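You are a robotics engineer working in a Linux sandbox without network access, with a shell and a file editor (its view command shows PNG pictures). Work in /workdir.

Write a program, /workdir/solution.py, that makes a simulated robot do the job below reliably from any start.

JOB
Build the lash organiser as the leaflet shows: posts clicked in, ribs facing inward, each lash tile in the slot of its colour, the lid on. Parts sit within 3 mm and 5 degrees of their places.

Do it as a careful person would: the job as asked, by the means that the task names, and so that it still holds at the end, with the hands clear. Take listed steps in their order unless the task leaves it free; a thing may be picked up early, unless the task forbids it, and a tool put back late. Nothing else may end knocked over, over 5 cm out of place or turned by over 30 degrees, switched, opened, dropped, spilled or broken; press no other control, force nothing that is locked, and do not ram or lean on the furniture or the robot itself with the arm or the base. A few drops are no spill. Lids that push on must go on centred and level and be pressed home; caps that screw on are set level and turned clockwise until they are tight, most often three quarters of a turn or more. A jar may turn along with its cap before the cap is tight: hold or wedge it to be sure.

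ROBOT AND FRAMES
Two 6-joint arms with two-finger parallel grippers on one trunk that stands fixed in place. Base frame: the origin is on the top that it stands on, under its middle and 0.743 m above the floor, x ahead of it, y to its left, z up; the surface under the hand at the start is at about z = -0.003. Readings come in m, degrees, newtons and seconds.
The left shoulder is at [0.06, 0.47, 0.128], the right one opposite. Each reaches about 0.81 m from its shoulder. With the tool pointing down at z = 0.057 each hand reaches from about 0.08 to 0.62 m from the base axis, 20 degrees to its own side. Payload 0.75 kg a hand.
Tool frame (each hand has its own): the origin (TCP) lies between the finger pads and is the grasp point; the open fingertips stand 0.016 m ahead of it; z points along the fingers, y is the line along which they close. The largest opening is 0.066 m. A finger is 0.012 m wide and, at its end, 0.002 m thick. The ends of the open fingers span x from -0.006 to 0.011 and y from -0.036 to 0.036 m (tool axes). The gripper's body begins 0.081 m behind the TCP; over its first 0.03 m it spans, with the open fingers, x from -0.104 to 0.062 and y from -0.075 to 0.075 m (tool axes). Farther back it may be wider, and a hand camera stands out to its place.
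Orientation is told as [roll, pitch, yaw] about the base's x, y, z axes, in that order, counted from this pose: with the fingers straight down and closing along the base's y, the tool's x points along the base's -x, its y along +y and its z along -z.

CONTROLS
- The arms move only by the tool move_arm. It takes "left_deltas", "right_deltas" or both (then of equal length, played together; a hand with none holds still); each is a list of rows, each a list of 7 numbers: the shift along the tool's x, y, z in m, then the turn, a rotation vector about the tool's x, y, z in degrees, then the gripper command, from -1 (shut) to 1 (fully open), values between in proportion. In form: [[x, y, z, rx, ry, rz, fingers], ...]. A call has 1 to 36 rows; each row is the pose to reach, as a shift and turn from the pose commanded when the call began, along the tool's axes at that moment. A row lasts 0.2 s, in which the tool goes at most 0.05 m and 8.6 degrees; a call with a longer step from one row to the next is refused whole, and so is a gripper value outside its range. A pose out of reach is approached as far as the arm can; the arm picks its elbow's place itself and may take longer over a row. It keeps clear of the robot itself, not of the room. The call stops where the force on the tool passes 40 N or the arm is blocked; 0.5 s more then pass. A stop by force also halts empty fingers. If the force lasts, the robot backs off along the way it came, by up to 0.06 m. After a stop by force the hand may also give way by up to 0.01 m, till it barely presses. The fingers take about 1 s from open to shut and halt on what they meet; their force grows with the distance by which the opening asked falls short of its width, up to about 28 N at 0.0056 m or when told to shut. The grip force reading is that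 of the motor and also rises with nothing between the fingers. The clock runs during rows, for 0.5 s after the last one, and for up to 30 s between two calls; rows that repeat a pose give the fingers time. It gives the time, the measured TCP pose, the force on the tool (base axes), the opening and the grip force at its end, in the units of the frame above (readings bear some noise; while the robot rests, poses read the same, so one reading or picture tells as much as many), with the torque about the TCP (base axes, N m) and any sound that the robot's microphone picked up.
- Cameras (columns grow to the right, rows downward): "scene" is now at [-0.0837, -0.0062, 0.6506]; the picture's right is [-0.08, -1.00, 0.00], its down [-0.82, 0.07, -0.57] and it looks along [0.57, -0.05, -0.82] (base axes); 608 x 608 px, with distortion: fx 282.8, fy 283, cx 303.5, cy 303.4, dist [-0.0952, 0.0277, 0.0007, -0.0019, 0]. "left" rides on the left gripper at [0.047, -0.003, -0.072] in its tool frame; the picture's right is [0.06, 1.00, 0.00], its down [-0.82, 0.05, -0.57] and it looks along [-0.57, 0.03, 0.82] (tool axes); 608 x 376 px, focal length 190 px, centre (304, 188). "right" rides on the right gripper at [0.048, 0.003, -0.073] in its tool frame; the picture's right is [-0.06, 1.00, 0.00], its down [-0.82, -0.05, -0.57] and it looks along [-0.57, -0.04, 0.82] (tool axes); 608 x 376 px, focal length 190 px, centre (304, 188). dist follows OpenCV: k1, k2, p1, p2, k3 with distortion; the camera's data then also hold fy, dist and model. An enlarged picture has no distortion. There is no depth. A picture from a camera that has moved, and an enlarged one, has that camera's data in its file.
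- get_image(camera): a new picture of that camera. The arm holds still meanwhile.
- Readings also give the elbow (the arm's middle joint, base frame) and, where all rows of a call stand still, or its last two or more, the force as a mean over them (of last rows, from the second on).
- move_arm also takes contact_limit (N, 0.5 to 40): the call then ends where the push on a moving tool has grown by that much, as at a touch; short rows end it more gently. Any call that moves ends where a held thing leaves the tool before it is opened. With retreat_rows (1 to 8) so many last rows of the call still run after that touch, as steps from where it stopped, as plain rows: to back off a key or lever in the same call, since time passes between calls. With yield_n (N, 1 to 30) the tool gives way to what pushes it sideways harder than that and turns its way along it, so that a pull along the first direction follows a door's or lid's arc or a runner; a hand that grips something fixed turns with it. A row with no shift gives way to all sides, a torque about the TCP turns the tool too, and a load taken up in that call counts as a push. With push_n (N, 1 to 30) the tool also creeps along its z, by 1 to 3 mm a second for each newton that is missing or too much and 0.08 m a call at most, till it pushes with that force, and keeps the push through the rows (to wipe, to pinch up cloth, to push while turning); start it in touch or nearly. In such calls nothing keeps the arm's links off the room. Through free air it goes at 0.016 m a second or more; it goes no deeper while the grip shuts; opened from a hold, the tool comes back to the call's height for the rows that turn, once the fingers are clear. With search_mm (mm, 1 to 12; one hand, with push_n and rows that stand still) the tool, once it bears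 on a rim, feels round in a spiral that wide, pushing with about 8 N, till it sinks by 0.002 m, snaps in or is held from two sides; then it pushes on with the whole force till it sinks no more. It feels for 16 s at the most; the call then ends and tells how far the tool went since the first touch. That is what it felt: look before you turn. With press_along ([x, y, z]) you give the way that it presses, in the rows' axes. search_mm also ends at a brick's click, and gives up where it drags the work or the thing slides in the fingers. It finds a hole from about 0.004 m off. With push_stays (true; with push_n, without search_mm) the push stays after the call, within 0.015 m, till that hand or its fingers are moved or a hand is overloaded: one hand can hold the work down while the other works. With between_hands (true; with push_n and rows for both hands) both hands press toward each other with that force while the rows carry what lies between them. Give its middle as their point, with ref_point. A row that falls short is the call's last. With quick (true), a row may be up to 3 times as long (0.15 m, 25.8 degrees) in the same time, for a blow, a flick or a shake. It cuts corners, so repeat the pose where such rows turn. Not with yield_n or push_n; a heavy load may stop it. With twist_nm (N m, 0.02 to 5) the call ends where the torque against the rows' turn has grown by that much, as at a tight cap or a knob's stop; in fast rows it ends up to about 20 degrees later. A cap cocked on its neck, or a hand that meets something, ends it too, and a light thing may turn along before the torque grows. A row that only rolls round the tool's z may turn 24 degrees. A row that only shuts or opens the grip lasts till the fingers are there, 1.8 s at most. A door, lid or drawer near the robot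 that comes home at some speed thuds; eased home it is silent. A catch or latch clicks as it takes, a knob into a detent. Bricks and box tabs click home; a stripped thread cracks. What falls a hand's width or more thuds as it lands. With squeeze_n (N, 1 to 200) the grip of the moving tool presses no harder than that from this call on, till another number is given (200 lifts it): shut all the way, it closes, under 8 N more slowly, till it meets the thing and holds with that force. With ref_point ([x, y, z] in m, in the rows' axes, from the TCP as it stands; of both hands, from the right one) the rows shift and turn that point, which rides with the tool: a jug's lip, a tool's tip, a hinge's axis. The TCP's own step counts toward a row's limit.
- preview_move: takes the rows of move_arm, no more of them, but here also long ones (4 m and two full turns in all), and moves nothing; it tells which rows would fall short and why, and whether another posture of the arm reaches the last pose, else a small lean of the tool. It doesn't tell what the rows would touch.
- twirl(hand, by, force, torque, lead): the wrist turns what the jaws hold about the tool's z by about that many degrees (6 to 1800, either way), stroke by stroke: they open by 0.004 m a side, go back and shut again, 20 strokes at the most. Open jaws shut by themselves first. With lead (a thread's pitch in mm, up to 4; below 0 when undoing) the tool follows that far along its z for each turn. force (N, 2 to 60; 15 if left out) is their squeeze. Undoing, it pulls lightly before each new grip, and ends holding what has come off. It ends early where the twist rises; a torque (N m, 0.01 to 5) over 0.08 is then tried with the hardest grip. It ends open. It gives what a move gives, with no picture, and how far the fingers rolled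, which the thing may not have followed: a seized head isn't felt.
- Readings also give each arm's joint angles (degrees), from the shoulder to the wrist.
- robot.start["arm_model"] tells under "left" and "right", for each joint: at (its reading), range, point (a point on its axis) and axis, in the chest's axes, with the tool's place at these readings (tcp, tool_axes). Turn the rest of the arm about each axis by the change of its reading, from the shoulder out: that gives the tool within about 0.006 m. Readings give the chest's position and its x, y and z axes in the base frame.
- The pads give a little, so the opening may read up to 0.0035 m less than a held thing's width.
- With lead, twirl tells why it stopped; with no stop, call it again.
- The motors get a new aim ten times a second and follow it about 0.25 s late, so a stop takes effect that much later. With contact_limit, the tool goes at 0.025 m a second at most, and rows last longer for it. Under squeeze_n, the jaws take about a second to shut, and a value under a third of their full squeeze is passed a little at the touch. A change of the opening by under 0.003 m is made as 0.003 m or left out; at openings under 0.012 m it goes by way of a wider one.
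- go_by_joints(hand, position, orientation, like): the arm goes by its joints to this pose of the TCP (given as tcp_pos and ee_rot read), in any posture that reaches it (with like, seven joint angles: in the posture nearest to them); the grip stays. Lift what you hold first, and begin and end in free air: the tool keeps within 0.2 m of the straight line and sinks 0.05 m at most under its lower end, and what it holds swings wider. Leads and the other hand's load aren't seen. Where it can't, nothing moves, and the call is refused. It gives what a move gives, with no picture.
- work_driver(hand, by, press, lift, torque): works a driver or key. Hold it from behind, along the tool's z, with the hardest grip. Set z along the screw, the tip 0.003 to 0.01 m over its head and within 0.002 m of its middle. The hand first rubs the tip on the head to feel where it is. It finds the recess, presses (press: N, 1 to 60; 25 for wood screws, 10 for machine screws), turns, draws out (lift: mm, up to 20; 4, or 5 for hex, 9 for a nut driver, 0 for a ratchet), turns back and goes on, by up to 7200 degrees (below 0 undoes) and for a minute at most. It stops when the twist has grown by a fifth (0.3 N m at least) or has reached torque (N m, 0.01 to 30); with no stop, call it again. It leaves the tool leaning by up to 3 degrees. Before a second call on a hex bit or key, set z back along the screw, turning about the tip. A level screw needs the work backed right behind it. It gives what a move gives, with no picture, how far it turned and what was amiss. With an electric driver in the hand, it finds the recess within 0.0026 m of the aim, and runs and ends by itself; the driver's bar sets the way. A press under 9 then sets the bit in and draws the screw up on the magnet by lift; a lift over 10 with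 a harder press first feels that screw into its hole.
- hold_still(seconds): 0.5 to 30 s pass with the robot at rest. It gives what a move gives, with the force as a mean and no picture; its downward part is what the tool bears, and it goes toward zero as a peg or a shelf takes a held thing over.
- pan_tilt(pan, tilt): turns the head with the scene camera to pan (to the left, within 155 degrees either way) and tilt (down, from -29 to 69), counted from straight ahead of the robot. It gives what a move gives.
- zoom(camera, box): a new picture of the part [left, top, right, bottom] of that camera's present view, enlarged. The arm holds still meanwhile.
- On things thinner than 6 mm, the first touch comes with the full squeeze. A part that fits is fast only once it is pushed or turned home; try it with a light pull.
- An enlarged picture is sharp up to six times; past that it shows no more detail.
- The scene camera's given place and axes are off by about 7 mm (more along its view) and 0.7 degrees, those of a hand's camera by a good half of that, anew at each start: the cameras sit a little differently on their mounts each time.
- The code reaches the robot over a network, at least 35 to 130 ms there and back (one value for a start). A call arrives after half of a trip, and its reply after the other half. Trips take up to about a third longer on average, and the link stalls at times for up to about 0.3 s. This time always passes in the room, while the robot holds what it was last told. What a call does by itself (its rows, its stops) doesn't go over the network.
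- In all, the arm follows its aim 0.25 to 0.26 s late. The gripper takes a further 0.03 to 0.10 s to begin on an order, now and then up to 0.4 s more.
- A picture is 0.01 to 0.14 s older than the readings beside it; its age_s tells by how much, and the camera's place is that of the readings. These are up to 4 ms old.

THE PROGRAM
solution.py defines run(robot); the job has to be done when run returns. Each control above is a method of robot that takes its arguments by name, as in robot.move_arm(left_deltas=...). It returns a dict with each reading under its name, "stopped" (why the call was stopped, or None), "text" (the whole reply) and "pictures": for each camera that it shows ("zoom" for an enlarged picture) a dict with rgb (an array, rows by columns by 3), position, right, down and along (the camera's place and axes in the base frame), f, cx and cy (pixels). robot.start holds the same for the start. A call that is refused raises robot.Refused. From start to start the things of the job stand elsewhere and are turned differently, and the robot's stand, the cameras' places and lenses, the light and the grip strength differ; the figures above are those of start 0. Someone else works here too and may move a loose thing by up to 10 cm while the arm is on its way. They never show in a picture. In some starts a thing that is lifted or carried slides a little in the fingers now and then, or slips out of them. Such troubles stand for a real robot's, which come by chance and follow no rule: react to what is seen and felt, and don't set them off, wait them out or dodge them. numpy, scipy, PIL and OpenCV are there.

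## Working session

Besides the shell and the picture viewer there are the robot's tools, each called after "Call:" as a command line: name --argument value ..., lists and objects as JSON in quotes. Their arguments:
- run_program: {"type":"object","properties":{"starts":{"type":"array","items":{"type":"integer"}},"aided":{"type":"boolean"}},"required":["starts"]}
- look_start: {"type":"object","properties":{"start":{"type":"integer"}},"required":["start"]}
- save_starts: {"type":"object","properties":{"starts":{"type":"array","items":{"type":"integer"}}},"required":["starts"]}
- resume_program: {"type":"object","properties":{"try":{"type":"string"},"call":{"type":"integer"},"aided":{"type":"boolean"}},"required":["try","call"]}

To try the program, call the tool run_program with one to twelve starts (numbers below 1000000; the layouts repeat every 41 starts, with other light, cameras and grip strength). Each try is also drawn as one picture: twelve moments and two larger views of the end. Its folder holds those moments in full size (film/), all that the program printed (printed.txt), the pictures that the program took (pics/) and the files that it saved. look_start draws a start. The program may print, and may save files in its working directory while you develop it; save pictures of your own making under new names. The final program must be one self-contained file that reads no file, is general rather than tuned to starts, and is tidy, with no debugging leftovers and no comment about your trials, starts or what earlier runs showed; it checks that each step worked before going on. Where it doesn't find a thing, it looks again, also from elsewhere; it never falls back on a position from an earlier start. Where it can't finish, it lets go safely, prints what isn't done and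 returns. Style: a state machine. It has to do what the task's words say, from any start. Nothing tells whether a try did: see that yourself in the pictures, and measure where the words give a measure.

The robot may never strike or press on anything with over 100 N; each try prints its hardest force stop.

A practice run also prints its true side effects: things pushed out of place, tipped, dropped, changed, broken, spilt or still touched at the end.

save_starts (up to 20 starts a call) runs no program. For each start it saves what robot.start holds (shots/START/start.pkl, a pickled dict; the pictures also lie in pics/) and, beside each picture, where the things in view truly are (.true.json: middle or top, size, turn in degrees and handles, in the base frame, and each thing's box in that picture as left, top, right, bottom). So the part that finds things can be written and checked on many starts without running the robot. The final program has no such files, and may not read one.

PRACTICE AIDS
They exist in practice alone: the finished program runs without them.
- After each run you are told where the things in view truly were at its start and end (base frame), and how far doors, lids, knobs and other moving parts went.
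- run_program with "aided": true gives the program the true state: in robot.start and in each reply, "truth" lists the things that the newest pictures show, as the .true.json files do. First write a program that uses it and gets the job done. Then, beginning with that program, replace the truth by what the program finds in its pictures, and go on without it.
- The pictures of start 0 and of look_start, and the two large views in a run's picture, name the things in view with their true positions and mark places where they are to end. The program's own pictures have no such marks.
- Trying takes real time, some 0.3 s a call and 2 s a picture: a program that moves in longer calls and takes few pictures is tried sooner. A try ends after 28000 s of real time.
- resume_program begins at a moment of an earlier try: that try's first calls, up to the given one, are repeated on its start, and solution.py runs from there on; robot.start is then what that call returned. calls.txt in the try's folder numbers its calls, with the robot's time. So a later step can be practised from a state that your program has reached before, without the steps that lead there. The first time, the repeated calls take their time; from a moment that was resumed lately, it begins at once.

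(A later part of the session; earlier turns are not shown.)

```bash
cd /workdir && cat src/50_bench.py src/60_plans.py
```

```text
# ---------------------------------------------------------------- the bench

def region_points(region, z=0.0):
    return np.array(list(itertools.product(*region, [z])))


def table_grey(picture):
    """The colour that the bare table has in this camera."""
    view = View(picture, Frame(camera_pose(picture)), 1.0)
    pixels = view.project(region_points((np.arange(0.08, 0.5, 0.01), np.arange(-0.4, 0.4, 0.01))))
    colours = view.sample(pixels[view.inside(pixels)][None])[0]
    colours = colours[np.ptp(colours, axis=1) < 0.35 * colours.max(1)]
    grey = np.median(colours[colours.max(1) > 0.7 * np.percentile(colours.max(1), 92)], axis=0)
    return grey.mean() * (grey / grey.mean()) ** 0.7


class Bench:
    """Where everything is believed to be, and the looks that keep that up to date."""

    def __init__(self, robot):
        self.robot, self.belief = robot, Belief()
        self.lenses = robot.start["pictures"]
        self.greys = {name: table_grey(picture) for name, picture in self.lenses.items()}
        self.arms = {name: Arm(robot, name, self.belief) for name in ("left", "right")}
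        self.arms["left"].twin, self.arms["right"].twin = self.arms["right"], self.arms["left"]
        self.cameras = {"scene": self.belief.doubt(Frame(camera_pose(self.lenses["scene"])), spread([5, 5, 9], 0.6)),
                        **{name: arm.camera for name, arm in self.arms.items()}}
        self.table = self.belief.doubt(Frame(shift(z=-5 * MM)), spread([0, 0, 4], 0))
        self.foot = Frame(np.eye(4), None, FOOT, "foot")
        self.trays = {"left": Frame(np.eye(4), None, TILE_TRAY, "tile tray"),
                      "right": Frame(np.eye(4), None, PANEL_TRAY, "panel tray")}
        self.seats = leaflet()
        shapes = {"post": POST, "side panel": SIDE, "end panel": END, "lid": LID, **TILES}
        self.parts = [Part(seat.name, shapes[seat.name]) for seat in self.seats]

    @property
    def level(self):
        return self.table.T[2, 3]

    def things(self, *left_out):
        """The things whose place is known."""
        return [thing for thing in (self.foot, *self.trays.values(), *self.parts)
                if thing.hangs_on(self.table, *(arm.tool for arm in self.arms.values())) and thing not in left_out]

    def bodies(self):
        return self.things() + [body for arm in self.arms.values() for body in arm.bodies]

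    def loose(self, name):
        return [part for part in self.parts if part.name == name and part.parent in (self.table, *self.trays.values())]

    def view(self, name, points=None):
        """A new picture from that camera, enlarged to show the points."""
        if points is None:
            picture = self.robot.get_image(camera=name)["pictures"][name]
        else:
            lens = self.lenses[name]
            size = np.array(lens["rgb"].shape[1::-1])
            local = apply(inverse(self.cameras[name].world), points)
            flat = np.clip(local[:, :2] / np.maximum(local[:, 2:], 0.01), -1.6, 1.6)
            k1, k2 = lens.get("dist", (0, 0))[:2]
            squared = norm(flat)[:, None] ** 2
            pixels = lens["f"] * flat * (1 + k1 * squared + k2 * squared ** 2) + [lens["cx"], lens["cy"]]
            half = size * np.clip((np.ptp(pixels, axis=0) / size).max() * 1.12, 1 / 6, 1) / 2
            middle = np.clip((pixels.min(0) + pixels.max(0)) / 2, half, size - half)
            corners = np.rint(np.r_[middle - half, middle + half]).astype(int).tolist()
            picture = self.robot.zoom(camera=name, box=corners)["pictures"]["zoom"]
        if name in self.arms:
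            self.arms[name].note(camera_pose(picture) @ inverse(self.arms[name].mount))
        return View(picture, self.cameras[name], self.greys[name])

    def views(self, points):
        return [self.view(name, points) for name in self.cameras]

    def confirm(self, views, *wanted, starts=80, least=0.45):
        """Updates the belief from the views, if they show the wanted things about where they should be."""
        for thing in self.things(*self.trays.values()):
            self.belief.doubt(thing, spread([0.15, 0.15, 0], [0, 0, 0.05]) if thing is self.foot else spread(0.1, 0.1))
        fit = Fit(views, self.bodies(), self.things(), self.belief, starts)
        if all(fit.support(thing) > least for thing in wanted) and (wanted or fit.support() > least):
            fit.accept()
            return True
        fit.undo()
        return False

    def mistaken(self, views, part):
        """Whether the views show the part another way round; if so, the belief is put right."""
        poses, supports = part.lookalikes(part.T), []
        doubt = about(part.kind.middle, spread([0.7, 0.7, 4] if part.name == "post" else 1.5, 1))
        for part.T in poses:
            supports.append(Fit(views, self.bodies(), [part], Belief([(part, doubt)]), 30).support())
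        part.T = poses[0]
        if max(supports) > supports[0]:
            self.belief.place(part, poses[np.argmax(supports)], part.parent, doubt)
        return max(supports) > supports[0]

    def locate(self, thing, views, poses, doubt):
        """Puts the thing on the table at whichever of the poses the views bear out best, if any."""
        last_seen, thing.parent, results = thing.world, self.table, []
        for T in poses:
            thing.T = inverse(self.table.T) @ T
            tracked = [other for other in self.things() if other.hangs_on(thing)]
            fit = Fit(views, self.bodies(), tracked, Belief([(thing, doubt)]), 100)
            if len(views) == 1 or self.clearance([(thing.world, thing.shape)], thing) > -6 * MM:
                results.append((fit.support(), fit.score, thing.T))
        support, _, T = max(results, key=lambda result: result[0] ** 2 * result[1], default=(0, 0, None))
        if support > 0.5:
            self.belief.place(thing, T, self.table, doubt)
        else:
            thing.T, thing.parent = last_seen, None
        return thing.parent is not None

    def locate_level(self, thing, view, poses, height):
        """Like locate, for a thing that stands level at that height over the table."""
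        if not self.locate(thing, [view], [T @ shift(z=height) for T in poses], spread([5, 5, 8], [0.6, 0.6, 3])):
            return False
        place = view.on_level(view.project(thing.world[:3, 3]), self.level + height)[0]
        self.belief.place(thing, shift(*place[:2], height) @ turn(z=yaw_of(thing.T)), self.table,
                          spread([10, 10, 0.2], [0.02, 0.02, 2]))
        if not self.confirm([view], thing, starts=10):
            thing.parent = None
        return thing.parent is not None

    def find_foot(self):
        self.foot.parent = None
        for camera in self.cameras:
            view = self.view(camera, region_points(((0.06, 0.58), (-0.32, 0.24))))
            for T in likely_places(view, FOOT_MARKS, ((0.11, 0.5), (-0.24, 0.16)), self.level, self.things(), count=3):
                near = self.view(camera, apply(T, FOOT.outline))
                if self.locate_level(self.foot, near, [T, T @ turn(z=np.pi)], 16 * MM):
                    return
        raise Setback("the foot is not in sight")

    def find_tray(self, name):
        tray, side = self.trays[name], self.arms[name].side
        for camera in ("scene", name):
            view = self.view(camera, region_points(((0.08, 0.62), span(0.3, 0.3 * side))))
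            places = likely_places(view, TRAY_MARKS, ((0.2, 0.5), span(0.2, 0.3 * side)), self.level, count=2)
            places = [shift(*T[:3, 3]) @ turn(z=wrap(yaw_of(T), np.pi / 2)) for T in places]
            if self.locate_level(tray, view, places, 6 * MM):
                return
        raise Setback(f"the {tray.name} is not in sight")

    def take_stock(self, name):
        """Sees which parts stand in that tray's holders."""
        tray = self.trays[name]
        view = self.view("scene", apply(tray.world, region_points((span(0.14), span(0.13)), 30 * MM)))
        if name == "left":
            parts = [part for part in self.parts if part.name in TILES]
            holders = [shift(48 * MM, 24 * MM * k) for k in range(-4, 5)]
            top = region_points((np.linspace(-0.04, 0.04, 9), [0]), 62 * MM)
            pixels = np.array([view.project(apply(tray.world @ T, top)) for T in holders])
            match = np.array([view.sample(pixels, view.mask(colour)).mean(1) for colour in COLOURS])
            holders = [holders[k] for k in linear_sum_assignment(-match)[1]]
        else:
            parts = [part for part in self.parts if part.kind.hand == "right"]
            holders = [shift(x * MM, y * MM) @ turn(z=-np.pi / 2)
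                       for x, y in ((-67, 0), (-23, 0), (-107, 58), (-107, -58), (69, 0))]
        for part, T in zip(parts, holders):
            self.belief.place(part, T, tray, spread([1, 0.7, 0.4], [0.1 if part.name == "lid" else 1, 0.1, 0.4]))
        fit = Fit([view], self.bodies(), self.things(), self.belief)
        fit.accept()
        for part in parts:
            if fit.support(part) < 0.3:
                part.lose()

    def find_posts(self):
        """Finds the posts that lie or stand in and around the tile tray."""
        region = (-0.03, 0.38), (0.04, 0.46)
        view = self.view("scene", region_points(region, 20 * MM))
        for post in [part for part in self.parts if part.name == "post" and part.parent is None]:
            poses = [T @ rest for signs, rests in POST_RESTS
                     for T in likely_places(view, signs, region, self.level, self.things(), count=3) for rest in rests]
            post.T = self.trays["left"].world @ shift(-0.1)
            self.locate(post, [view], poses, about(POST.centre, spread(4, 6)))

    def hunt(self, part, spot):
        """Looks with all cameras, from afar and then closer, for a part that may lie anyhow near that spot."""
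        steps = np.arange(-0.15, 0.15, 6 * MM)
        places = np.stack(np.meshgrid(spot[0] + steps, spot[1] + steps, self.level + np.arange(3, 110, 6) * MM), axis=3)
        places, last_seen, found = places.reshape(len(steps), -1, 3), part.T, []
        points = places[::7, ::7].reshape(-1, 3)
        for _ in range(2):
            part.T, part.parent = last_seen, None
            views = self.views(points)
            self.confirm(views)
            clues = [Clues(view, part.material, self.bodies()) for view in views]
            poses = [alike for T in likely_poses(clues, part.kind.half, places, tumbles=part.name != "lid")
                     for alike in part.lookalikes(T @ shift(*-part.kind.middle))]
            poses += [T @ shift(x * MM) for T in part.taken_from for x in (0, -12, 12)] + found + [last_seen]
            if self.locate(part, views, poses, about(part.kind.middle, spread(5, 7))):
                found = [part.world]
            points = apply((found or poses)[0], 1.8 * part.shape.outline - 0.8 * part.shape.centre)
        part.strayed = True
        if part.parent is None or not self.confirm(views, part):
            part.T, part.parent = last_seen, None
        return part.parent is not None

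    def learn_mount(self, arm, views):
        """Finds from the fingers' outlines how the camera sits on the hand."""
        fit = Fit(views, arm.bodies, arm.fingers.values(), self.belief, 200)
        if fit.support() > 0.5:
            fit.accept()
        else:
            fit.undo()

    def obstacles(self, *left_out):
        return [(thing.world, thing.shape) for thing in self.things(*left_out)] + [(np.eye(4), SURROUNDINGS)]

    def clearance(self, solids, *left_out):
        """The least distance of the solids (pose and shape) from the table and the things on it."""
        lowest = min(apply(T, shape.outline)[:, 2].min() for T, shape in solids) - self.level
        return min(lowest, separation(solids, self.obstacles(*left_out)))


# ---------------------------------------------------------------- planning

HANDOVER_COST = 3


def raised(T, height):
    return shift(z=height) @ T


def way_out(T):
    """The most upward direction in which a tool at this pose can move along its pads."""
    return unit(UP - T[2, 1] * T[:3, 1])


def backed(T, distance):
    return shift(*way_out(T) * distance) @ T


def hover_height(kind):
    return kind.entry + max(kind.corner[2], 0) + 12 * MM


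def cheapest(options):
    return min(options, key=lambda option: option[0])


def best_way(bench, arm, part, seat, grip):
    """The strain and the pose on the foot with which the part, so gripped, is best put into its seat."""
    best = np.inf, None
    for way in seat.ways(part):
        T = bench.foot.world @ way @ grip.T
        strain = max(arm.strain(T), arm.strain(raised(T, hover_height(part.kind))))
        if strain < best[0] and T[2, 2] < -0.4:
            room = bench.clearance(hand_at(T, grip.width - MM), part) / MM
            best = cheapest([best, (strain + 0.15 * max(5 - room, 0) ** 2 if room > 0.5 else np.inf, way)])
    return best


def pick_strain(arm, part, T):
    """Strain of taking the part with the tool at T; the fingers have to point down, best in a way not yet tried."""
    if T[2, 2] > -0.55 or abs(T[2, 1]) > 0.75:
        return np.inf
    repeats = sum(np.exp(-norm(untwist(inverse(T) @ tried) / np.repeat([0.04, 0.5], 3)) ** 2) for tried in part.tried)
    return max(arm.strain(T), arm.strain(backed(T, part.kind.lift - 10 * MM))) + 2 * repeats


def best_opening(bench, part, grip):
    """The cost of the crowding around the fingers, and the opening that keeps it least.

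    Loose posts may be nudged aside if need be; nothing else may be touched.
    """
    options = []
    for opening in {min(grip.width + 2 * gap * MM, Arm.WIDEST) for gap in (6, 4, 2.5)}:
        hand = hand_at(part.world @ grip.T, opening, grip.width)
        room = bench.clearance(hand, part) / MM
        firm_room = room if room > 2 else bench.clearance(hand, part, *bench.loose("post")) / MM
        narrowness = 6 - (opening - grip.width) / (2 * MM)
        options.append((2 * max(2 - firm_room, 0) ** 2 + 0.7 * max(3 - room, 0) + 0.03 * narrowness ** 2, opening))
    return min(options)


def second_grips(bench, taker, part, seat, grip):
    """Grips, the best first, with which the other hand can take the part over; those that suit the seat lead."""
    holder = hand_at(grip.T, grip.width + 8 * MM)
    seating, spares = ([other for other in others if -0.9 < other.T[:3, 2] @ grip.T[:3, 2] < 0.35 and other.width < 0.02]
                       for others in (part.kind.grips, part.kind.spares))
    for other in sorted(seating, key=lambda other: other.cost) + sorted(spares, key=lambda other: -other.T[2, 2]):
        if separation(holder, hand_at(other.T, other.width + 12 * MM, other.width)) > 6 * MM:
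            strain = best_way(bench, taker, part, seat, other)[0] if other in seating else 2 * HANDOVER_COST
            if strain < 2 or other in spares:
                yield strain + other.cost, other


def plan_handover(bench, giver, part, seat, grip):
    """The other hand's grip, and the part's pose in the air while it changes hands."""
    taker = giver.twin
    for _, other in itertools.islice(second_grips(bench, taker, part, seat, grip), 8):
        pointing = [[0, -giver.side, -1], [0, -taker.side, -1]]
        facing = Rotation.align_vectors(pointing, [grip.T[:3, 2], other.T[:3, 2] + 0.01 * other.T[:3, 1]])[0]
        options = []
        for x, roll, pitch, yaw in itertools.product((0.26, 0.34), (0, -20, 20), (0, -25, 25), (0, -25, 25)):
            T = (shift(x, 0, 0.19) @ turn(roll * DEG, pitch * DEG, yaw * DEG) @ pose(facing.as_matrix(), 0)
                 @ shift(*-apply(other.T, PADS)))
            options.append((sum(arm.strain(T @ G @ shift(z=-back)) for arm, G in ((giver, grip.T), (taker, other.T))
                                for back in (0, 0.09)) + (abs(roll) + abs(pitch) + abs(yaw)) / 100, T))
        strain, T = cheapest(options)
        if strain < 5:
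            return other, T
    raise Setback(f"the {part.name} cannot change hands")


def plan_pick(bench, seat, too_costly):
    """The loose part, arm, grip and opening with which the seat is best filled."""
    options = [(grip.cost + pick_strain(arm, part, part.world @ grip.T) + HANDOVER_COST * (not direct), direct, part, arm, grip)
               for part in bench.loose(seat.name) for arm in bench.arms.values() for direct in (True, False)
               for grip in part.kind.grips + ([] if direct else part.kind.spares)]
    best = too_costly, None
    for cost, direct, part, arm, grip in sorted(options, key=lambda option: option[0]):
        if cost >= best[0] - 0.2:
            break
        crowding, opening = best_opening(bench, part, grip)
        if cost + crowding < best[0] - 0.2:
            onward = (best_way(bench, arm, part, seat, grip) if direct
                      else next(second_grips(bench, arm.twin, part, seat, grip), [np.inf]))[0]
            best = cheapest([best, (cost + crowding + onward, (part, arm, grip, opening))])
    if best[1] is None:
        raise Setback(f"there is no way to take the {seat.name}")
    return best[1]


def plan_set_down(bench, arm):
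    """The tool's pose that has the held part on the table, as far from other things as can be."""
    part, options = arm.held, []
    for x, y, yaw in itertools.product(np.arange(0.08, 0.45, 0.04), np.arange(0.1, 0.4, 0.05), (0, np.pi / 2)):
        T = shift(x, y * arm.side) @ turn(z=-yaw * arm.side) @ DOWNWARD
        T = raised(T, bench.level - min(apply(T @ part.T, part.shape.outline)[:, 2].min(), -17 * MM))
        if arm.strain(T) + arm.strain(raised(T, 70 * MM)) < np.inf:
            solids = hand_at(T, arm.opening + 12 * MM) + [(T @ part.T, part.shape)]
            options.append((arm.strain(T) - separation(solids, bench.obstacles(part)) / MM, T))
    return cheapest(options)[1]


def stretch(bench, places=None, yaws=None):
    """How far from its shoulder a wrist has to go to fill the open seats, now or with the foot at those places."""
    if places is None:
        places, yaws = complex(*bench.foot.world[:2, 3]), yaw_of(bench.foot.world)
    place, heading, worst = np.asarray(places)[..., None], np.exp(1j * yaws)[..., None], 0
    for seat in bench.seats:
        if seat.part is None:
            kind = kind_of(seat.name)
            arm = bench.arms[kind.hand]
            tools = np.array([seat.T @ grip.T for grip in kind.grips if grip.cost <= 0.5])
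            wrists = arm.wrist(raised(tools, bench.foot.world[2, 3] + hover_height(kind))) + arm.shoulder * [1, 1, 0]
            flat = np.abs(place + heading * (wrists[:, 0] + 1j * wrists[:, 1]) - complex(*arm.shoulder[:2]))
            worst = np.maximum(worst, np.hypot(flat, wrists[:, 2]).min(-1))
    return worst


def room_for_foot(bench):
    """A function that tells how far the foot would be from other things, for places (complex) and yaws."""
    cell, count = 2 * MM, 1000
    points = np.vstack([apply(thing.world, thing.shape.outline) for thing in bench.things(bench.foot)
                        if thing.parent is bench.table] + [SURROUNDINGS.outline])
    taken = np.histogram2d(*points[:, :2].T, count, [span(cell * count / 2)] * 2)[0]
    distances = cell * ndimage.distance_transform_edt(taken == 0)
    rim = FOOT.outline[FOOT.outline[:, 2] < -15 * MM][::2] @ [1, 1j, 0]

    def room(places, yaws):
        cells = (np.asarray(places)[..., None] + rim * np.exp(1j * yaws)[..., None]) / cell + count / 2 * (1 + 1j)
        return distances[cells.real.astype(int) % count, cells.imag.astype(int) % count].min(-1)

    return room


def plan_drag(bench, holding=None):
    """The arm, the socket and the foot's poses along the first of up to two strokes that bring the foot within reach.

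    A slab trails the point by which it is pulled: the angle a of that point to the way shrinks by r sin(a) / c^2
    for each metre, where r is the point's distance from the middle and c the radius of the slab's friction.
    """
    T, room_at, friction_radius = bench.foot.world, room_for_foot(bench), 0.12
    start = complex(*T[:2, 3]), yaw_of(T)
    holds = [(arm, corner) for arm in bench.arms.values() if arm.held is None for corner in CORNERS]
    shoulders = np.array([[[complex(*arm.shoulder[:2])]] for arm, _ in holds])
    levers = np.array([[[complex(*corner) * MM]] for _, corner in holds])
    ways, lengths = np.arange(0, 360, 15)[:, None] * DEG, np.arange(0, 0.2, 8 * MM)

    def strokes(place, yaw):
        """For each hold, way and length: the foot's place and yaw, the effort, and what is still amiss."""
        angles = wrap(yaw + np.angle(levers) - ways)
        yaws = yaw - angles + 2 * np.arctan(np.tan(angles / 2) * np.exp(-abs(levers) * lengths / friction_radius ** 2))
        places = np.broadcast_to(place + lengths * np.exp(1j * ways), yaws.shape)
        room, reach = room_at(places, yaws), abs(places + levers * np.exp(1j * yaws) - shoulders)
        possible = np.logical_and.accumulate((reach < 0.55) & (room > min(8 * MM, room_at(*start) - 3 * MM)), axis=2)
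        possible &= lengths > 0
        effort = 0.08 + 0.7 * lengths + 0.4 * np.cumsum(np.maximum(0.02 - room, 0), axis=2)
        amiss = 3 * np.maximum(0.025 - room, 0) + 5 * np.maximum(0.235 - places.real, 0)
        amiss[possible] += 15 * np.maximum(stretch(bench, places[possible], yaws[possible]) - 0.535, 0)
        return places, yaws, np.where(possible, effort, np.inf), amiss

    places, yaws, effort, amiss = strokes(*start)
    effort[[hold == holding for hold in holds]] -= 0.08
    costs = effort + amiss
    for k in itertools.product(range(len(holds)), range(0, len(ways), 2), range(3, len(lengths), 3)):
        if effort[k] + 0.12 < costs.min():
            costs[k] = min(costs[k], effort[k] + np.add(*strokes(places[k], yaws[k])[2:]).min())
    if costs.min() == np.inf:
        raise Setback("the foot cannot be brought within reach")
    hold, way, end = np.unravel_index(costs.argmin(), costs.shape)
    return (*holds[hold], [shift(place.real, place.imag, T[2, 3]) @ turn(z=yaw)
                           for place, yaw in zip(places[hold, way, :end + 1], yaws[hold, way])])
```

```bash
cd /workdir && cat src/70_job.py; cat build.py; cat exp/wrap.py
```

```text
# ---------------------------------------------------------------- the state machine

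class Job:
    """Each state is a method that does one step, checks it and returns the next state."""

    MOST_SETBACKS = 8
    SPOTS = [(x, y) for y in (0.3, 0.05, -0.2, -0.42) for x in (0.12, 0.39)]

    def __init__(self, robot):
        self.robot, self.bench = robot, Bench(robot)
        self.belief = self.bench.belief
        self.arm = self.part = self.seat = self.grip = self.opening = self.way = self.corner = None
        self.setbacks = self.attempts = self.handovers = self.drags = 0
        self.calibrated = False

    def run(self, state=None):
        state = state or self.begin
        while state is not None and self.setbacks < self.MOST_SETBACKS + 3:
            try:
                state = self.step(state)
            except (Setback, self.robot.Refused) as trouble:
                print(f"{state.__name__}: {trouble}")
                self.setbacks += 1
                state = self.recover
        missing = [seat.name for seat in self.bench.seats if seat.part is None]
        print("Not put in: " + ", ".join(missing) if missing else "The organiser is built.")

    def step(self, state):
        return state()

    # Places for a hand that has nothing to do.

    @staticmethod
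    def stand_aside(arm):
        arm.travel(shift(0.3, 0.58 * arm.side, 0.23) @ turn(z=-np.pi / 2 * arm.side) @ DOWNWARD)

    def watch(self, arm, spot=None, x=0.34):
        """Holds the hand's camera so that it sees the spot, or else the foot, between the open fingers."""
        spot = self.bench.foot.world[:2, 3] if spot is None else spot
        y = arm.side * np.clip(arm.side * spot[1] + 0.31, 0.2, 0.62)
        if arm.held is None:
            arm.asked = arm.WIDEST
        heading = np.clip(np.arctan2(spot[1] - y, spot[0] - x), -118 * DEG, 118 * DEG)
        arm.travel(shift(x, y, 0.18) @ turn(z=heading) @ DOWNWARD @ turn(y=-8 * DEG))

    # Getting to know the bench.

    def begin(self):
        for arm in self.bench.arms.values():
            arm.anchor()
        return self.survey

    def survey(self):
        bench = self.bench
        for arm in bench.arms.values():
            self.stand_aside(arm)
        for name in bench.trays:
            bench.find_tray(name)
        bench.find_foot()
        return self.search if self.calibrated else self.take_stock

    def take_stock(self):
        for name in self.bench.trays:
            self.bench.take_stock(name)
        self.bench.find_posts()
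        return self.calibrate

    def calibrate(self):
        bench = self.bench
        for arm in bench.arms.values():
            target = (bench.foot.world[:3, 3] + bench.trays[arm.name].world[:3, 3]) / 2
            bearing = np.arctan2(*(target - arm.shoulder)[1::-1])
            seen = 0
            for distance, yaw, tilt, opening in ((0.36, 0, 5, 66), (0.42, 90, 20, 24), (0.42, -90, 15, 66)):
                arm.asked = opening * MM
                arm.travel(shift(*arm.shoulder[:2], 0.19) @ turn(z=bearing) @ shift(distance)
                           @ turn(z=yaw * DEG * arm.side) @ DOWNWARD @ turn(y=tilt * DEG))
                tips = apply(arm.tool.world, region_points((span(0.02), span(0.045))))
                views = [bench.view(arm.name), bench.view(arm.name, tips)]
                bench.learn_mount(arm, views)
                seen += bench.confirm(views[:1], starts=500) and bench.confirm(views)
            self.stand_aside(arm)
            if seen < 2:
                raise Setback(f"the {arm.name} camera does not recognise the bench")
        self.calibrated = True
        return self.search

    def search(self):
        """Looks for each missing part where it was last seen, then all over the table."""
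        bench = self.bench
        for part in [part for part in bench.parts if part.parent is None]:
            last_seen = part.T[:2, 3]
            for spot in [last_seen] + sorted(self.SPOTS, key=lambda spot: norm(spot - last_seen)):
                for arm in bench.arms.values():
                    self.watch(arm, spot, x=(0.26, 0.34, 0.4)[self.setbacks % 3])
                if bench.hunt(part, spot):
                    break
            for seat in [seat for seat in bench.seats if seat.part is None]:
                if part.parent is not None and seat.name == part.name != "post" and seat.has(part, bench.foot):
                    self.settle(part, seat)
        return self.choose

    def recover(self):
        """Frees both hands from whatever they touch; a part that is still held stays in the hand."""
        for arm in self.bench.arms.values():
            if arm.held is not None and not self.holds(arm, self.grip.width):
                arm.held = None
            if arm.held is None and arm.asked == 0:
                arm.grip(arm.opening + 6 * MM)
            if arm.tool.world[2, 3] < 0.15:
                arm.rise(70 * MM)
        self.attempts = self.handovers = 0
        if self.part is not None and self.arm.held is None:
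            self.part.lose()
            self.part = None
        if self.part is not None and (self.setbacks % 3 == 0 or self.setbacks >= self.MOST_SETBACKS):
            return self.set_down
        return self.survey if self.setbacks < self.MOST_SETBACKS else self.finish

    def set_down(self):
        """Lays the held part on a free place of the table."""
        bench, arm = self.bench, self.arm
        self.stand_aside(arm.twin)
        T = plan_set_down(bench, arm)
        arm.travel(raised(T, 70 * MM))
        arm.line(T, 4 * MM)
        arm.grip(arm.opening + 12 * MM)
        arm.held = None
        return self.recover

    # Deciding what comes next.

    def choose(self):
        bench = self.bench
        seats = [seat for seat in bench.seats if seat.part is None]
        if not seats:
            return self.finish
        foot = bench.foot.world
        if stretch(bench) > 0.555 + 0.004 * self.drags:
            return self.drag
        if self.part is not None:
            self.watch(self.arm.twin)
            return self.carry
        name = seats[0].name
        if not bench.loose(name):
            raise Setback(f"no {name} is in sight")
        shoulder = bench.arms[bench.loose(name)[0].kind.hand].shoulder
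        self.seat = max((seat for seat in seats if seat.name == name), key=lambda seat: norm((foot @ seat.T)[:3, 3] - shoulder))
        self.part, self.arm, self.grip, self.opening = plan_pick(bench, self.seat, 16 + 5 * self.setbacks)
        return self.pick

    def drag(self):
        """Pulls the foot by a corner towards where both arms reach all its seats."""
        bench, foot = self.bench, self.bench.foot
        self.drags += 1
        arm, corner, stroke = plan_drag(bench)
        socket, post = np.r_[corner, 0] * MM, bench.seats[CORNERS.index(corner)].part
        grip = min((grip.T for grip in grips(17, [(*corner, 6.5 if post is None else 56)], {0: 0}, 4)),
                   key=lambda grip: max(abs(arm.angles(T @ grip)[5]) for T in stroke)
                   - 100 * min(bench.clearance(hand_at(T @ grip, 29 * MM), foot, post) for T in (stroke[0], stroke[-1])))
        self.stand_aside(arm.twin)
        arm.asked = 29 * MM
        arm.travel(raised(foot.world @ grip, 60 * MM))
        arm.line(raised(foot.world @ grip, 30 * MM))
        self.belief.doubt(foot, spread([2, 2, 0], [0, 0, 1]))
        if not bench.confirm([bench.view(arm.name)], foot):
            raise Setback("the foot is not where it was")
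        self.close_on(arm, foot.world @ grip, 17 * MM)
        for _ in range(6):
            stroke = stroke[1:8]
            arm.pull([T @ grip for T in stroke], 9)
            guess = shift(*apply(arm.tool.world, PADS)[:2], foot.T[2, 3]) @ turn(z=yaw_of(stroke[-1])) @ shift(*-socket)
            self.belief.place(foot, guess, bench.table, about(socket, spread([4, 4, 0.2], [0.1, 0.1, 6])))
            if not (self.holds(arm, 17 * MM)
                    and bench.confirm([bench.view("scene", apply(foot.world, FOOT.outline))], foot, starts=300)):
                break
            if stretch(bench) < 0.542:
                break
            *holding, stroke = plan_drag(bench, (arm, corner))
            if holding != [arm, corner] or max(arm.strain(T @ grip) for T in stroke[:8]) == np.inf:
                break
        arm.grip(29 * MM)
        arm.rise(50 * MM)
        self.stand_aside(arm)
        bench.find_foot()
        return self.choose

    # Taking a part.

    @staticmethod
    def holds(arm, width):
        return max(width - 3.6 * MM, 1.2 * MM) < arm.opening < width + 1.5 * MM

    def close_on(self, arm, T, width):
        """Lowers the open fingers to the pose and shuts them on something that wide."""
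        arm.line(backed(T, 22 * MM))
        arm.dip(arm.poise(T, PADS, 6 * MM, np.clip((arm.opening - width) / 7, 0.3 * MM, 0.9 * MM)), PADS, leeway=2.5 * MM)
        arm.grip(0)
        if not self.holds(arm, width):
            raise Setback("the fingers did not get hold")

    def pick(self):
        bench, arm, part = self.bench, self.arm, self.part
        self.watch(arm.twin)
        arm.asked = max(45 * MM, self.opening)
        part.tried.append(part.world @ self.grip.T)
        arm.travel(backed(part.world @ self.grip.T, part.kind.lift - 10 * MM))
        views = [bench.view(arm.name)]
        for doubt, least in ((1, 0.6), (4, 0.45)):
            self.belief.doubt(part, about(part.kind.middle, spread(doubt, doubt)))
            if bench.confirm(views, part, starts=200, least=least):
                break
        else:
            raise Setback(f"the {part.name} is not where it was")
        if part.name == "post" and part.world[2, 2] < 0.7:
            if bench.mistaken(views + [bench.view(arm.name, apply(part.world, POST.outline))], part):
                self.part = None
                return self.choose
        part.taken_from = [part.world]
        arm.grip(self.opening)
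        self.close_on(arm, part.world @ self.grip.T, self.grip.width)
        self.take_up()
        arm.rise(part.kind.lift, way_out(arm.tool.world))
        self.attempts = self.handovers = 0
        return self.carry

    def hand_over(self):
        """Passes the part to the other hand, in the air over the foot."""
        bench, giver, part = self.bench, self.arm, self.part
        taker = giver.twin
        self.handovers += 1
        if self.handovers > 4:
            raise Setback(f"no grip on the {part.name} suits its seat")
        grip, T = plan_handover(bench, giver, part, self.seat, self.present_grip())
        self.stand_aside(taker)
        giver.travel(T @ inverse(part.T))
        taker.asked = 45 * MM
        taker.travel(T @ grip.T @ shift(z=-90 * MM))
        for back in (35 * MM, 0):
            views = self.see_held()
            if back and part.strayed and bench.mistaken(views, part):
                self.watch(taker)
                return self.carry
            taker.grip(grip.width + 12 * MM + back / 2)
            taker.line(part.world @ grip.T @ shift(z=-back))
        taker.grip(0)
        if not self.holds(taker, grip.width):
            self.withdraw(taker)
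            return self.hand_over
        giver.held, self.arm, self.grip = None, taker, grip
        self.take_up()
        self.withdraw(giver)
        return self.carry

    def withdraw(self, arm):
        arm.grip(max(arm.opening, self.grip.width) + 10 * MM)
        arm.line(arm.tool.world @ shift(z=-90 * MM), 10 * MM)
        self.watch(arm)

    def take_up(self):
        """Notes that the part now lies flat between the pads."""
        arm, part = self.arm, self.part
        miss = untwist(pivoted(-PADS, inverse(arm.tool.world) @ part.world @ self.grip.T))
        held = pivoted(PADS, twist(miss * [1, 0, 1, 0, 1, 0])) @ inverse(self.grip.T)
        self.belief.place(part, held, arm.tool, spread(0, 0))
        arm.held = part
        self.allow_slip(1, 1)

    def present_grip(self):
        return Grip(inverse(self.part.T), self.grip.width, 0)

    def allow_slip(self, mm, degrees):
        pads = adjoint(inverse(self.part.T) @ shift(*PADS))
        self.belief.doubt(self.part, pads @ spread([mm, 0.2, mm], [0.7, degrees, 0.7]) @ pads.T)

    def check_held(self):
        if not self.holds(self.arm, self.grip.width):
            raise Setback(f"the {self.part.name} has slipped out")

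    def see_held(self, *also):
        """Looks from all three cameras at the held part and, if that is given too, at the foot."""
        bench, arm, part = self.bench, self.arm, self.part
        self.check_held()
        points = np.vstack([apply(T, part.shape.outline) for T in [part.world] + [foot.world @ self.way for foot in also]])
        views = [bench.view(arm.name, points if part.name == "post" else None), bench.view("scene", points),
                 bench.view(arm.twin.name, points)]
        for slip, shove, least in ((4, 0.75, 0.55), (10, 3, 0.33)):
            self.allow_slip(slip, 1.5 * slip)
            self.belief.doubt(bench.foot, spread([shove, shove, 0], [0, 0, shove / 2]))
            if bench.confirm(views, part, *also, starts=300, least=least):
                return views
        raise Setback(f"the {part.name} or the foot is not where it should be")

    # Putting it in.

    def tool_for(self, height, lean=0.0, outward=0.0):
        """The tool's pose that has the part's leading corner that high over its place, the other one higher by lean."""
        corner = self.corner
        T = pivoted(corner, shift(np.sign(corner[0]) * outward) @ turn(y=lean and lean / (2 * corner[0])))
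        return raised(self.bench.foot.world @ self.way, height) @ T @ inverse(self.part.T)

    def depth(self, corner):
        """How far that corner of the part has entered."""
        return self.part.kind.entry + corner[2] - apply(inverse(self.bench.foot.world @ self.way) @ self.part.world, corner)[2]

    def carry(self):
        """Brings the part over its seat."""
        arm, part = self.arm, self.part
        self.check_held()
        self.way = best_way(self.bench, arm, part, self.seat, self.present_grip())[1]
        if self.way is None:
            return self.hand_over
        self.corner = part.kind.corner
        arm.travel(self.tool_for(hover_height(part.kind) + 10 * MM))
        views = self.see_held(self.bench.foot)
        return self.carry if part.strayed and self.bench.mistaken(views, part) else self.enter

    def enter(self):
        """Lowers the part into the mouth of its seat. A long one goes end first, then against that end, then level."""
        arm, part, kind = self.arm, self.part, self.part.kind
        lean, outward = 7 * MM * (kind.corner[0] > 0), -1.3 * MM if part.name == "lid" else MM
        nearer_end = np.sign(apply(inverse(part.world), arm.shoulder)[0])
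        self.corner, trailing = (kind.corner * [end, 1, 1] for end in (nearer_end, -nearer_end))
        self.attempts, arm.clicked = self.attempts + 1, False
        point = apply(part.T, self.corner)
        arm.line(self.tool_for(hover_height(kind) - 2 * MM, lean))
        arm.poise(self.tool_for(kind.entry, lean, -0.9 * outward), point, hover_height(kind) - kind.entry - 8 * MM,
                  0.6 * MM, 1.5 * part.shape.half[0])
        arm.dip((3 * MM if lean else 5 * MM) - self.depth(self.corner), point)
        if lean:
            point = apply(part.T, trailing)
            wrist, depth, _ = arm.steer(self.tool_for(kind.entry - lean, lean, 1.2 * outward), point)
            arm.dip(depth + 4.5 * MM, point, wrist)
            arm.relax()
            self.see_held(self.bench.foot)
        return self.push_down if min(self.depth(self.corner), self.depth(trailing)) > MM else self.back_out

    def push_down(self):
        arm, part, foot = self.arm, self.part, self.bench.foot
        if part.kind.entry > 20 * MM:
            arm.line(self.tool_for(part.kind.entry - 16 * MM), 4 * MM)
        for force in part.kind.presses:
            if part.name != "post":
                arm.line(self.tool_for(-0.5 * MM), 5 * MM)
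            if arm.press(apply(part.T, (0, 0, 0)), force):
                return self.release
            self.see_held(foot)
            if not self.seat.has(part, foot, gap=6 * MM):
                return self.back_out
            if self.seat.has(part, foot, gap=1.5 * MM) and part.name != "post":
                break
        return self.back_out if part.name == "post" and not self.seat.has(part, foot, gap=MM) else self.release

    def back_out(self):
        """Lifts the part clear of the seat for another try."""
        part = self.part
        deepest = max(self.depth(self.corner * [end, 1, 1]) for end in (-1, 1))
        self.arm.rise(deepest + hover_height(part.kind) - part.kind.entry + 5 * MM)
        if self.attempts > 4:
            raise Setback(f"the {part.name} does not go in")
        return self.carry

    def release(self):
        arm, part = self.arm, self.part
        arm.grip(self.grip.width + 6 * MM)
        arm.held = None
        self.belief.place(part, self.way, self.bench.foot, spread(1.5, 1.5))
        arm.rise(40 * MM)
        return self.inspect

    def inspect(self):
        """Sees that the part has stayed in its seat."""
        bench, part = self.bench, self.part
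        self.belief.doubt(bench.foot, spread([1, 1, 0], [0, 0, 0.5]))
        views = bench.views(apply(part.world, 2 * part.shape.outline - part.shape.centre))
        if not (bench.confirm(views, part, least=0.2) and self.seat.has(part, bench.foot) or self.arm.clicked):
            raise Setback(f"the {part.name} has not stayed in its seat")
        self.settle(part, self.seat)
        self.part = None
        return self.choose

    def settle(self, part, seat):
        self.belief.rehang(part, self.bench.foot)
        seat.part, self.setbacks = part, 0

    def finish(self):
        for arm in self.bench.arms.values():
            self.stand_aside(arm)


def run(robot):
    Job(robot).run()
import sys,glob,pickle
# build.py [final] key=value ... N:key=value (for layout N only)
s=''.join(open(f).read() for f in sorted(glob.glob('/workdir/src/*.py')))
if 'final' not in sys.argv:
    opt={}; per={}
    for a in sys.argv[1:]:
        k,v=a.split('=',1); v=int(v) if v.isdigit() else v
        if ':' in k: per.setdefault(k.split(':')[0],{})[k.split(':')[1]]=v
        else: opt[k]=v
    st=lambda n:pickle.load(open(f'/workdir/shots/{n}/start.pkl','rb'))
    opt['per']=[(list(st(n)['left_tcp_pos'])+list(st(n)['right_tcp_pos']),o) for n,o in per.items()]
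    s+=f'\nOPT={opt!r}\n'+open('/workdir/exp/wrap.py').read()
open('/workdir/solution.py','w').write(s); compile(s,'solution.py','exec'); print(len(s.split('\n')),'lines')


# ================================================================ DEV WRAPPER
import pickle, time, os, sys, traceback, io
np.set_printoptions(precision=2,suppress=True,linewidth=200)
DEV=dict(n=0,log=[],fits=[],t0=time.time(),truth=None,out=None)
def P(*a):
    if DEV['out'] is None: DEV['out']=open('dev.txt','w')
    print(f"[{DEV['n']}]",*a,file=DEV['out'],flush=True)
def md(v): return np.r_[v[:3]/MM,v[3:]/DEG]
class LogRobot:
    def __init__(s,r): s.r=r; s.start=r.start; s.Refused=r.Refused
    def __getattr__(s,n):
        def f(**k):
            try: r=getattr(s.r,n)(**k)
            except s.r.Refused as e: P('REFUSED',n,e); raise
            DEV['n']+=1
            q={a:b for a,b in r.items() if a!='pictures'}; q['pictures']={c:{a:b for a,b in p.items() if a!='rgb'} for c,p in r.get('pictures',{}).items()}
            DEV['log'].append((n,k,q))
            if r.get('stopped'): P('STOPPED',r['stopped'])
            for l in r['text'].split('\n'):
                if any(w in l for w in ('sound','click','thud','heard','microph')): P('SOUND',l)
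            return r
        return f
def overlay(fit,k):
    e=fit.edges[k]; im=np.clip(e.view.colour*160,0,255).astype(np.uint8)[...,::-1].copy()
    o=sum(len(x.pixels) for x in fit.edges[:k])
    for b in set(e.owner):
        B=e.bodies[b]; m=np.flatnonzero(e.owner==b)
        for p,ok in zip(e.view.project(apply(B.world,B.shape.points[e.index[m]])),fit.borne_out[o+m]):
            cv2.circle(im,tuple(np.rint(np.clip(p,-999,9999)*8).astype(int)),6,(0,255,0) if ok else (255,0,255),-1,cv2.LINE_AA,3)
    return im
def savefit(fit,tag):
    ims=[overlay(fit,k) for k in range(len(fit.edges))]; H=max(i.shape[0] for i in ims)
    small=[i for i in ims if i.shape[0]<400]
    if len(small)==2 and len(ims)==3: ims=[cv2.resize(np.vstack(small),(492,608),interpolation=cv2.INTER_AREA)]+[i for i in ims if i.shape[0]>400]
    cv2.imwrite(f"fit_{DEV['n']:04d}_{tag}.jpg",np.hstack([np.pad(i,((0,H-i.shape[0]),(0,0),(0,0))) for i in ims]),[1,85])
    cnt={}
    for e in fit.edges:
        for b in e.owner: cnt[e.bodies[b]]=cnt.get(e.bodies[b],0)+1
    job=DEV.get('job'); key=[b for b in cnt if b is job.part or b is job.bench.foot or (cnt[b]>40 and fit.support(b)<0.45)]
    P('  fit',tag,'sup %.2f sur %.1f n %d'%(fit.support(),fit.surprise,len(fit.noise)),' '.join('%s%s:%.2f/%d'%('*'*(b is job.part),b.name,fit.support(b),cnt[b]) for b in key))
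_acc,_undo=Fit.accept,Fit.undo
Fit.accept=lambda s:(savefit(s,'ok'),_acc(s))[1]
Fit.undo=lambda s:(savefit(s,'no'),_undo(s))[1]
def spy(cls,name,after):
    f=getattr(cls,name)
    def g(s,*a,**k):
        n=DEV['n']; r=f(s,*a,**k); after(s,a,r,DEV['n']-n); return r
    g.__name__=name; setattr(cls,name,g)
def held_miss():
    j=DEV['job']
    if j.part is None or j.part.parent is None or j.bench.foot.parent is None: return ''
    if j.arm.held: return md(j.seat.miss(j.part,j.bench.foot))
    return (apply(j.arm.tool.world,PADS)-apply(j.part.world@j.grip.T,PADS))/MM if j.grip is not None else ''
spy(Arm,'poise',lambda s,a,r,n:P('  poise calls',n,'above %.1f'%(r/MM),held_miss()))
spy(Arm,'dip',lambda s,a,r,n:P('  dip',held_miss(),'F',s.force))
spy(Arm,'press',lambda s,a,r,n:P('  press',r,'calls',n,held_miss(),'F',[x[2][s.name+'_force'] for x in DEV['log'][-n-1:] if 'time' in x[2]]))
spy(Arm,'grip',lambda s,a,r,n:a[0]==0 and P('  grip %.1f'%(s.opening/MM),held_miss()))
spy(Job,'see_held',lambda s,a,r,n:P('  seen',held_miss(),'inhand',md(untwist(shift(*-PADS)@s.part.T@s.grip.T@shift(*PADS))),'open %.1f'%(s.arm.opening/MM)))
def named():
    d={k:v for k,v in globals().items() if isinstance(v,Shape)}; d.update(TILES); d.update({'F%d'%k:v for k,v in FINGERS.items()}); d.update({'K'+k:v for k,v in KINDS.items()})
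    d.update({'C'+c.__name__:c for c in (Grip,Frame,Part,Seat,Arm,Bench,Belief,Job,View)}); d['robot']=DEV['robot']; return d
def dump(job,f):
    ids={id(v):k for k,v in named().items()}
    class Pk(pickle.Pickler):
        def persistent_id(s,o):
            if isinstance(o,np.ndarray) and o.dtype==np.uint8: return 'rgb%d'%o.shape[0]
            return ids.get(id(o))
    with open(f,'wb') as h: Pk(h).dump(job)
def load(f):
    d=named()
    class Up(pickle.Unpickler):
        def persistent_load(s,k): return np.zeros((int(k[3:]),608,3),np.uint8) if k.startswith('rgb') else d[k]
    return Up(open(f,'rb')).load()
def gs(g): return f"pads {apply(g.T,PADS)/MM} tilt {np.arctan2(g.T[2,0],-g.T[2,2])/DEG:.0f}"
class Halt(BaseException): pass
def dev_step(s,state):
    b=s.bench; done=sum(x.part is not None for x in b.seats)
    extra=''
    if state.__name__=='choose':
        dump(s,f"state_{DEV['n']:04d}.pkl"); extra=f"done {done} foot {b.foot.world[:3,3]/MM} {yaw_of(b.foot.world)/DEG:.1f} t={time.time()-DEV['t0']:.0f} cpu={time.process_time():.0f}"
        if done>=OPT.get('until',99): P('choose',extra); raise Halt
    if state.__name__=='pick': extra=f"{s.part.name} at {s.part.world[:3,3]/MM} axis {s.part.world[:3,2]} {s.arm.name} {gs(s.grip)} open {s.opening/MM:.0f} q {np.round(s.arm.angles(s.part.world@s.grip.T)/DEG)}"
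    if state.__name__=='carry' and s.handovers: extra='after handover '+gs(s.grip)
    P(state.__name__,extra)
    if state.__name__==OPT.get('halt'): raise Halt
    if DEV['n']>OPT.get('calls',3000): raise Halt
    try: return state()
    except Exception as e: P('SETBACK',repr(e)); raise
Job.step=dev_step
spy(Job,'settle',lambda s,a,r,n:P('  settled',a[0].name,md(a[1].miss(a[0],s.bench.foot))))
spy(Bench,'mistaken',lambda s,a,r,n:r and P('  FLIPPED'))
def truly(part):
    key={'post':'corner post','side panel':'ribbed side panel','lid':'organiser lid'}.get(part.name,part.name.replace(' tile',' lash tile'))
    T=[t for x in DEV['log'][-6:] for t in (x[2].get('truth') or []) if isinstance(t,dict) and t.get('name')==key]
    return {str((t['centre'],t['yaw'],t['tilt'])) for t in T}
spy(Bench,'hunt',lambda s,a,r,n:P('  HUNT',a[0].name,r,np.round(a[1],2),apply(a[0].world,a[0].shape.centre)/MM,'up',a[0].world[2,:3],truly(a[0])))
_views=Bench.views
def views_dump(s,points):
    v=_views(s,points); f=sys._getframe(1)
    if f.f_code.co_name=='hunt' and DEV.setdefault('dumps',0)<14: DEV['dumps']+=1; dump((DEV['job'],f.f_locals['part'],f.f_locals['spot'],v),f"hunt_{DEV['n']:04d}.pkl")
    return v
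Bench.views=views_dump
def let_fall(arm):
    P('  INJECT drop',arm.held.name,apply(arm.held.world,arm.held.shape.centre)/MM); arm.grip(arm.opening+8*MM); arm.grip(1e-9); arm.asked=0
def due(arm,kind):
    j=DEV['job']; k=sum(x.part is not None for x in j.bench.seats); d=DEV.setdefault('drops',dict((int(e.split('@')[0]),e.split('@')[1]) for e in OPT.get('drop','').split(',') if e))
    if arm.held is not None and d.get(k,' ')[0]==kind: return float(d.pop(k)[1:])
_rise,_follow=Arm.rise,Arm.follow
def rise(s,height,way=UP):
    h=sys._getframe(1).f_code.co_name=='pick' and due(s,'L')
    if h: _rise(s,h*MM,way); let_fall(s); height=max(height-h*MM,MM)
    return _rise(s,height,way)
def follow(s,path):
    f=sys._getframe(1).f_code.co_name=='sweep' and due(s,'C')
    if f: _follow(s,path[:max(int(f/100*len(path)),1)]); let_fall(s); return False
    return _follow(s,path)
Arm.rise,Arm.follow=rise,follow
def run(robot):
    r=DEV['robot']=LogRobot(robot); pickle.dump(robot.start,open('start.pkl','wb'))
    OPT.update(min(OPT.get('per',[])+[(None,{})],key=lambda p:0.012 if p[0] is None else norm(np.array(robot.start['left_tcp_pos']+robot.start['right_tcp_pos'])-p[0]))[1])
    if OPT.get('ndrop'):
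        g=np.random.default_rng(int(robot.start['pictures']['scene']['rgb'].sum())); OPT['drop']=','.join(f"{k}@"+(f"L{g.integers(20,50)}" if g.random()<0.3 else f"C{g.integers(10,101)}") for k in g.choice(np.arange(OPT.get('dropfrom',0),18),OPT['ndrop'],replace=False)); P(OPT['drop'])
    try:
        if OPT.get('state') and robot.start['time']>1:
            job=DEV['job']=load(OPT['state']); job.run(job.choose)
        else:
            job=DEV['job']=Job(r)
            if OPT.get('first'): b=job.bench; k=OPT['first']; b.seats.insert(0,b.seats.pop(k)); b.seats[0].T[2,3]+=0.0; job.drags=99
            job.run()
    except Halt: pass
    except Exception: P(traceback.format_exc()); print(traceback.format_exc()[-600:])
    pickle.dump(DEV['log'],open('log.pkl','wb'))
    b=DEV['job'].bench; print('seated',sum(x.part is not None for x in b.seats),'calls',DEV['n'],'real %.0f'%(time.time()-DEV['t0']))
```

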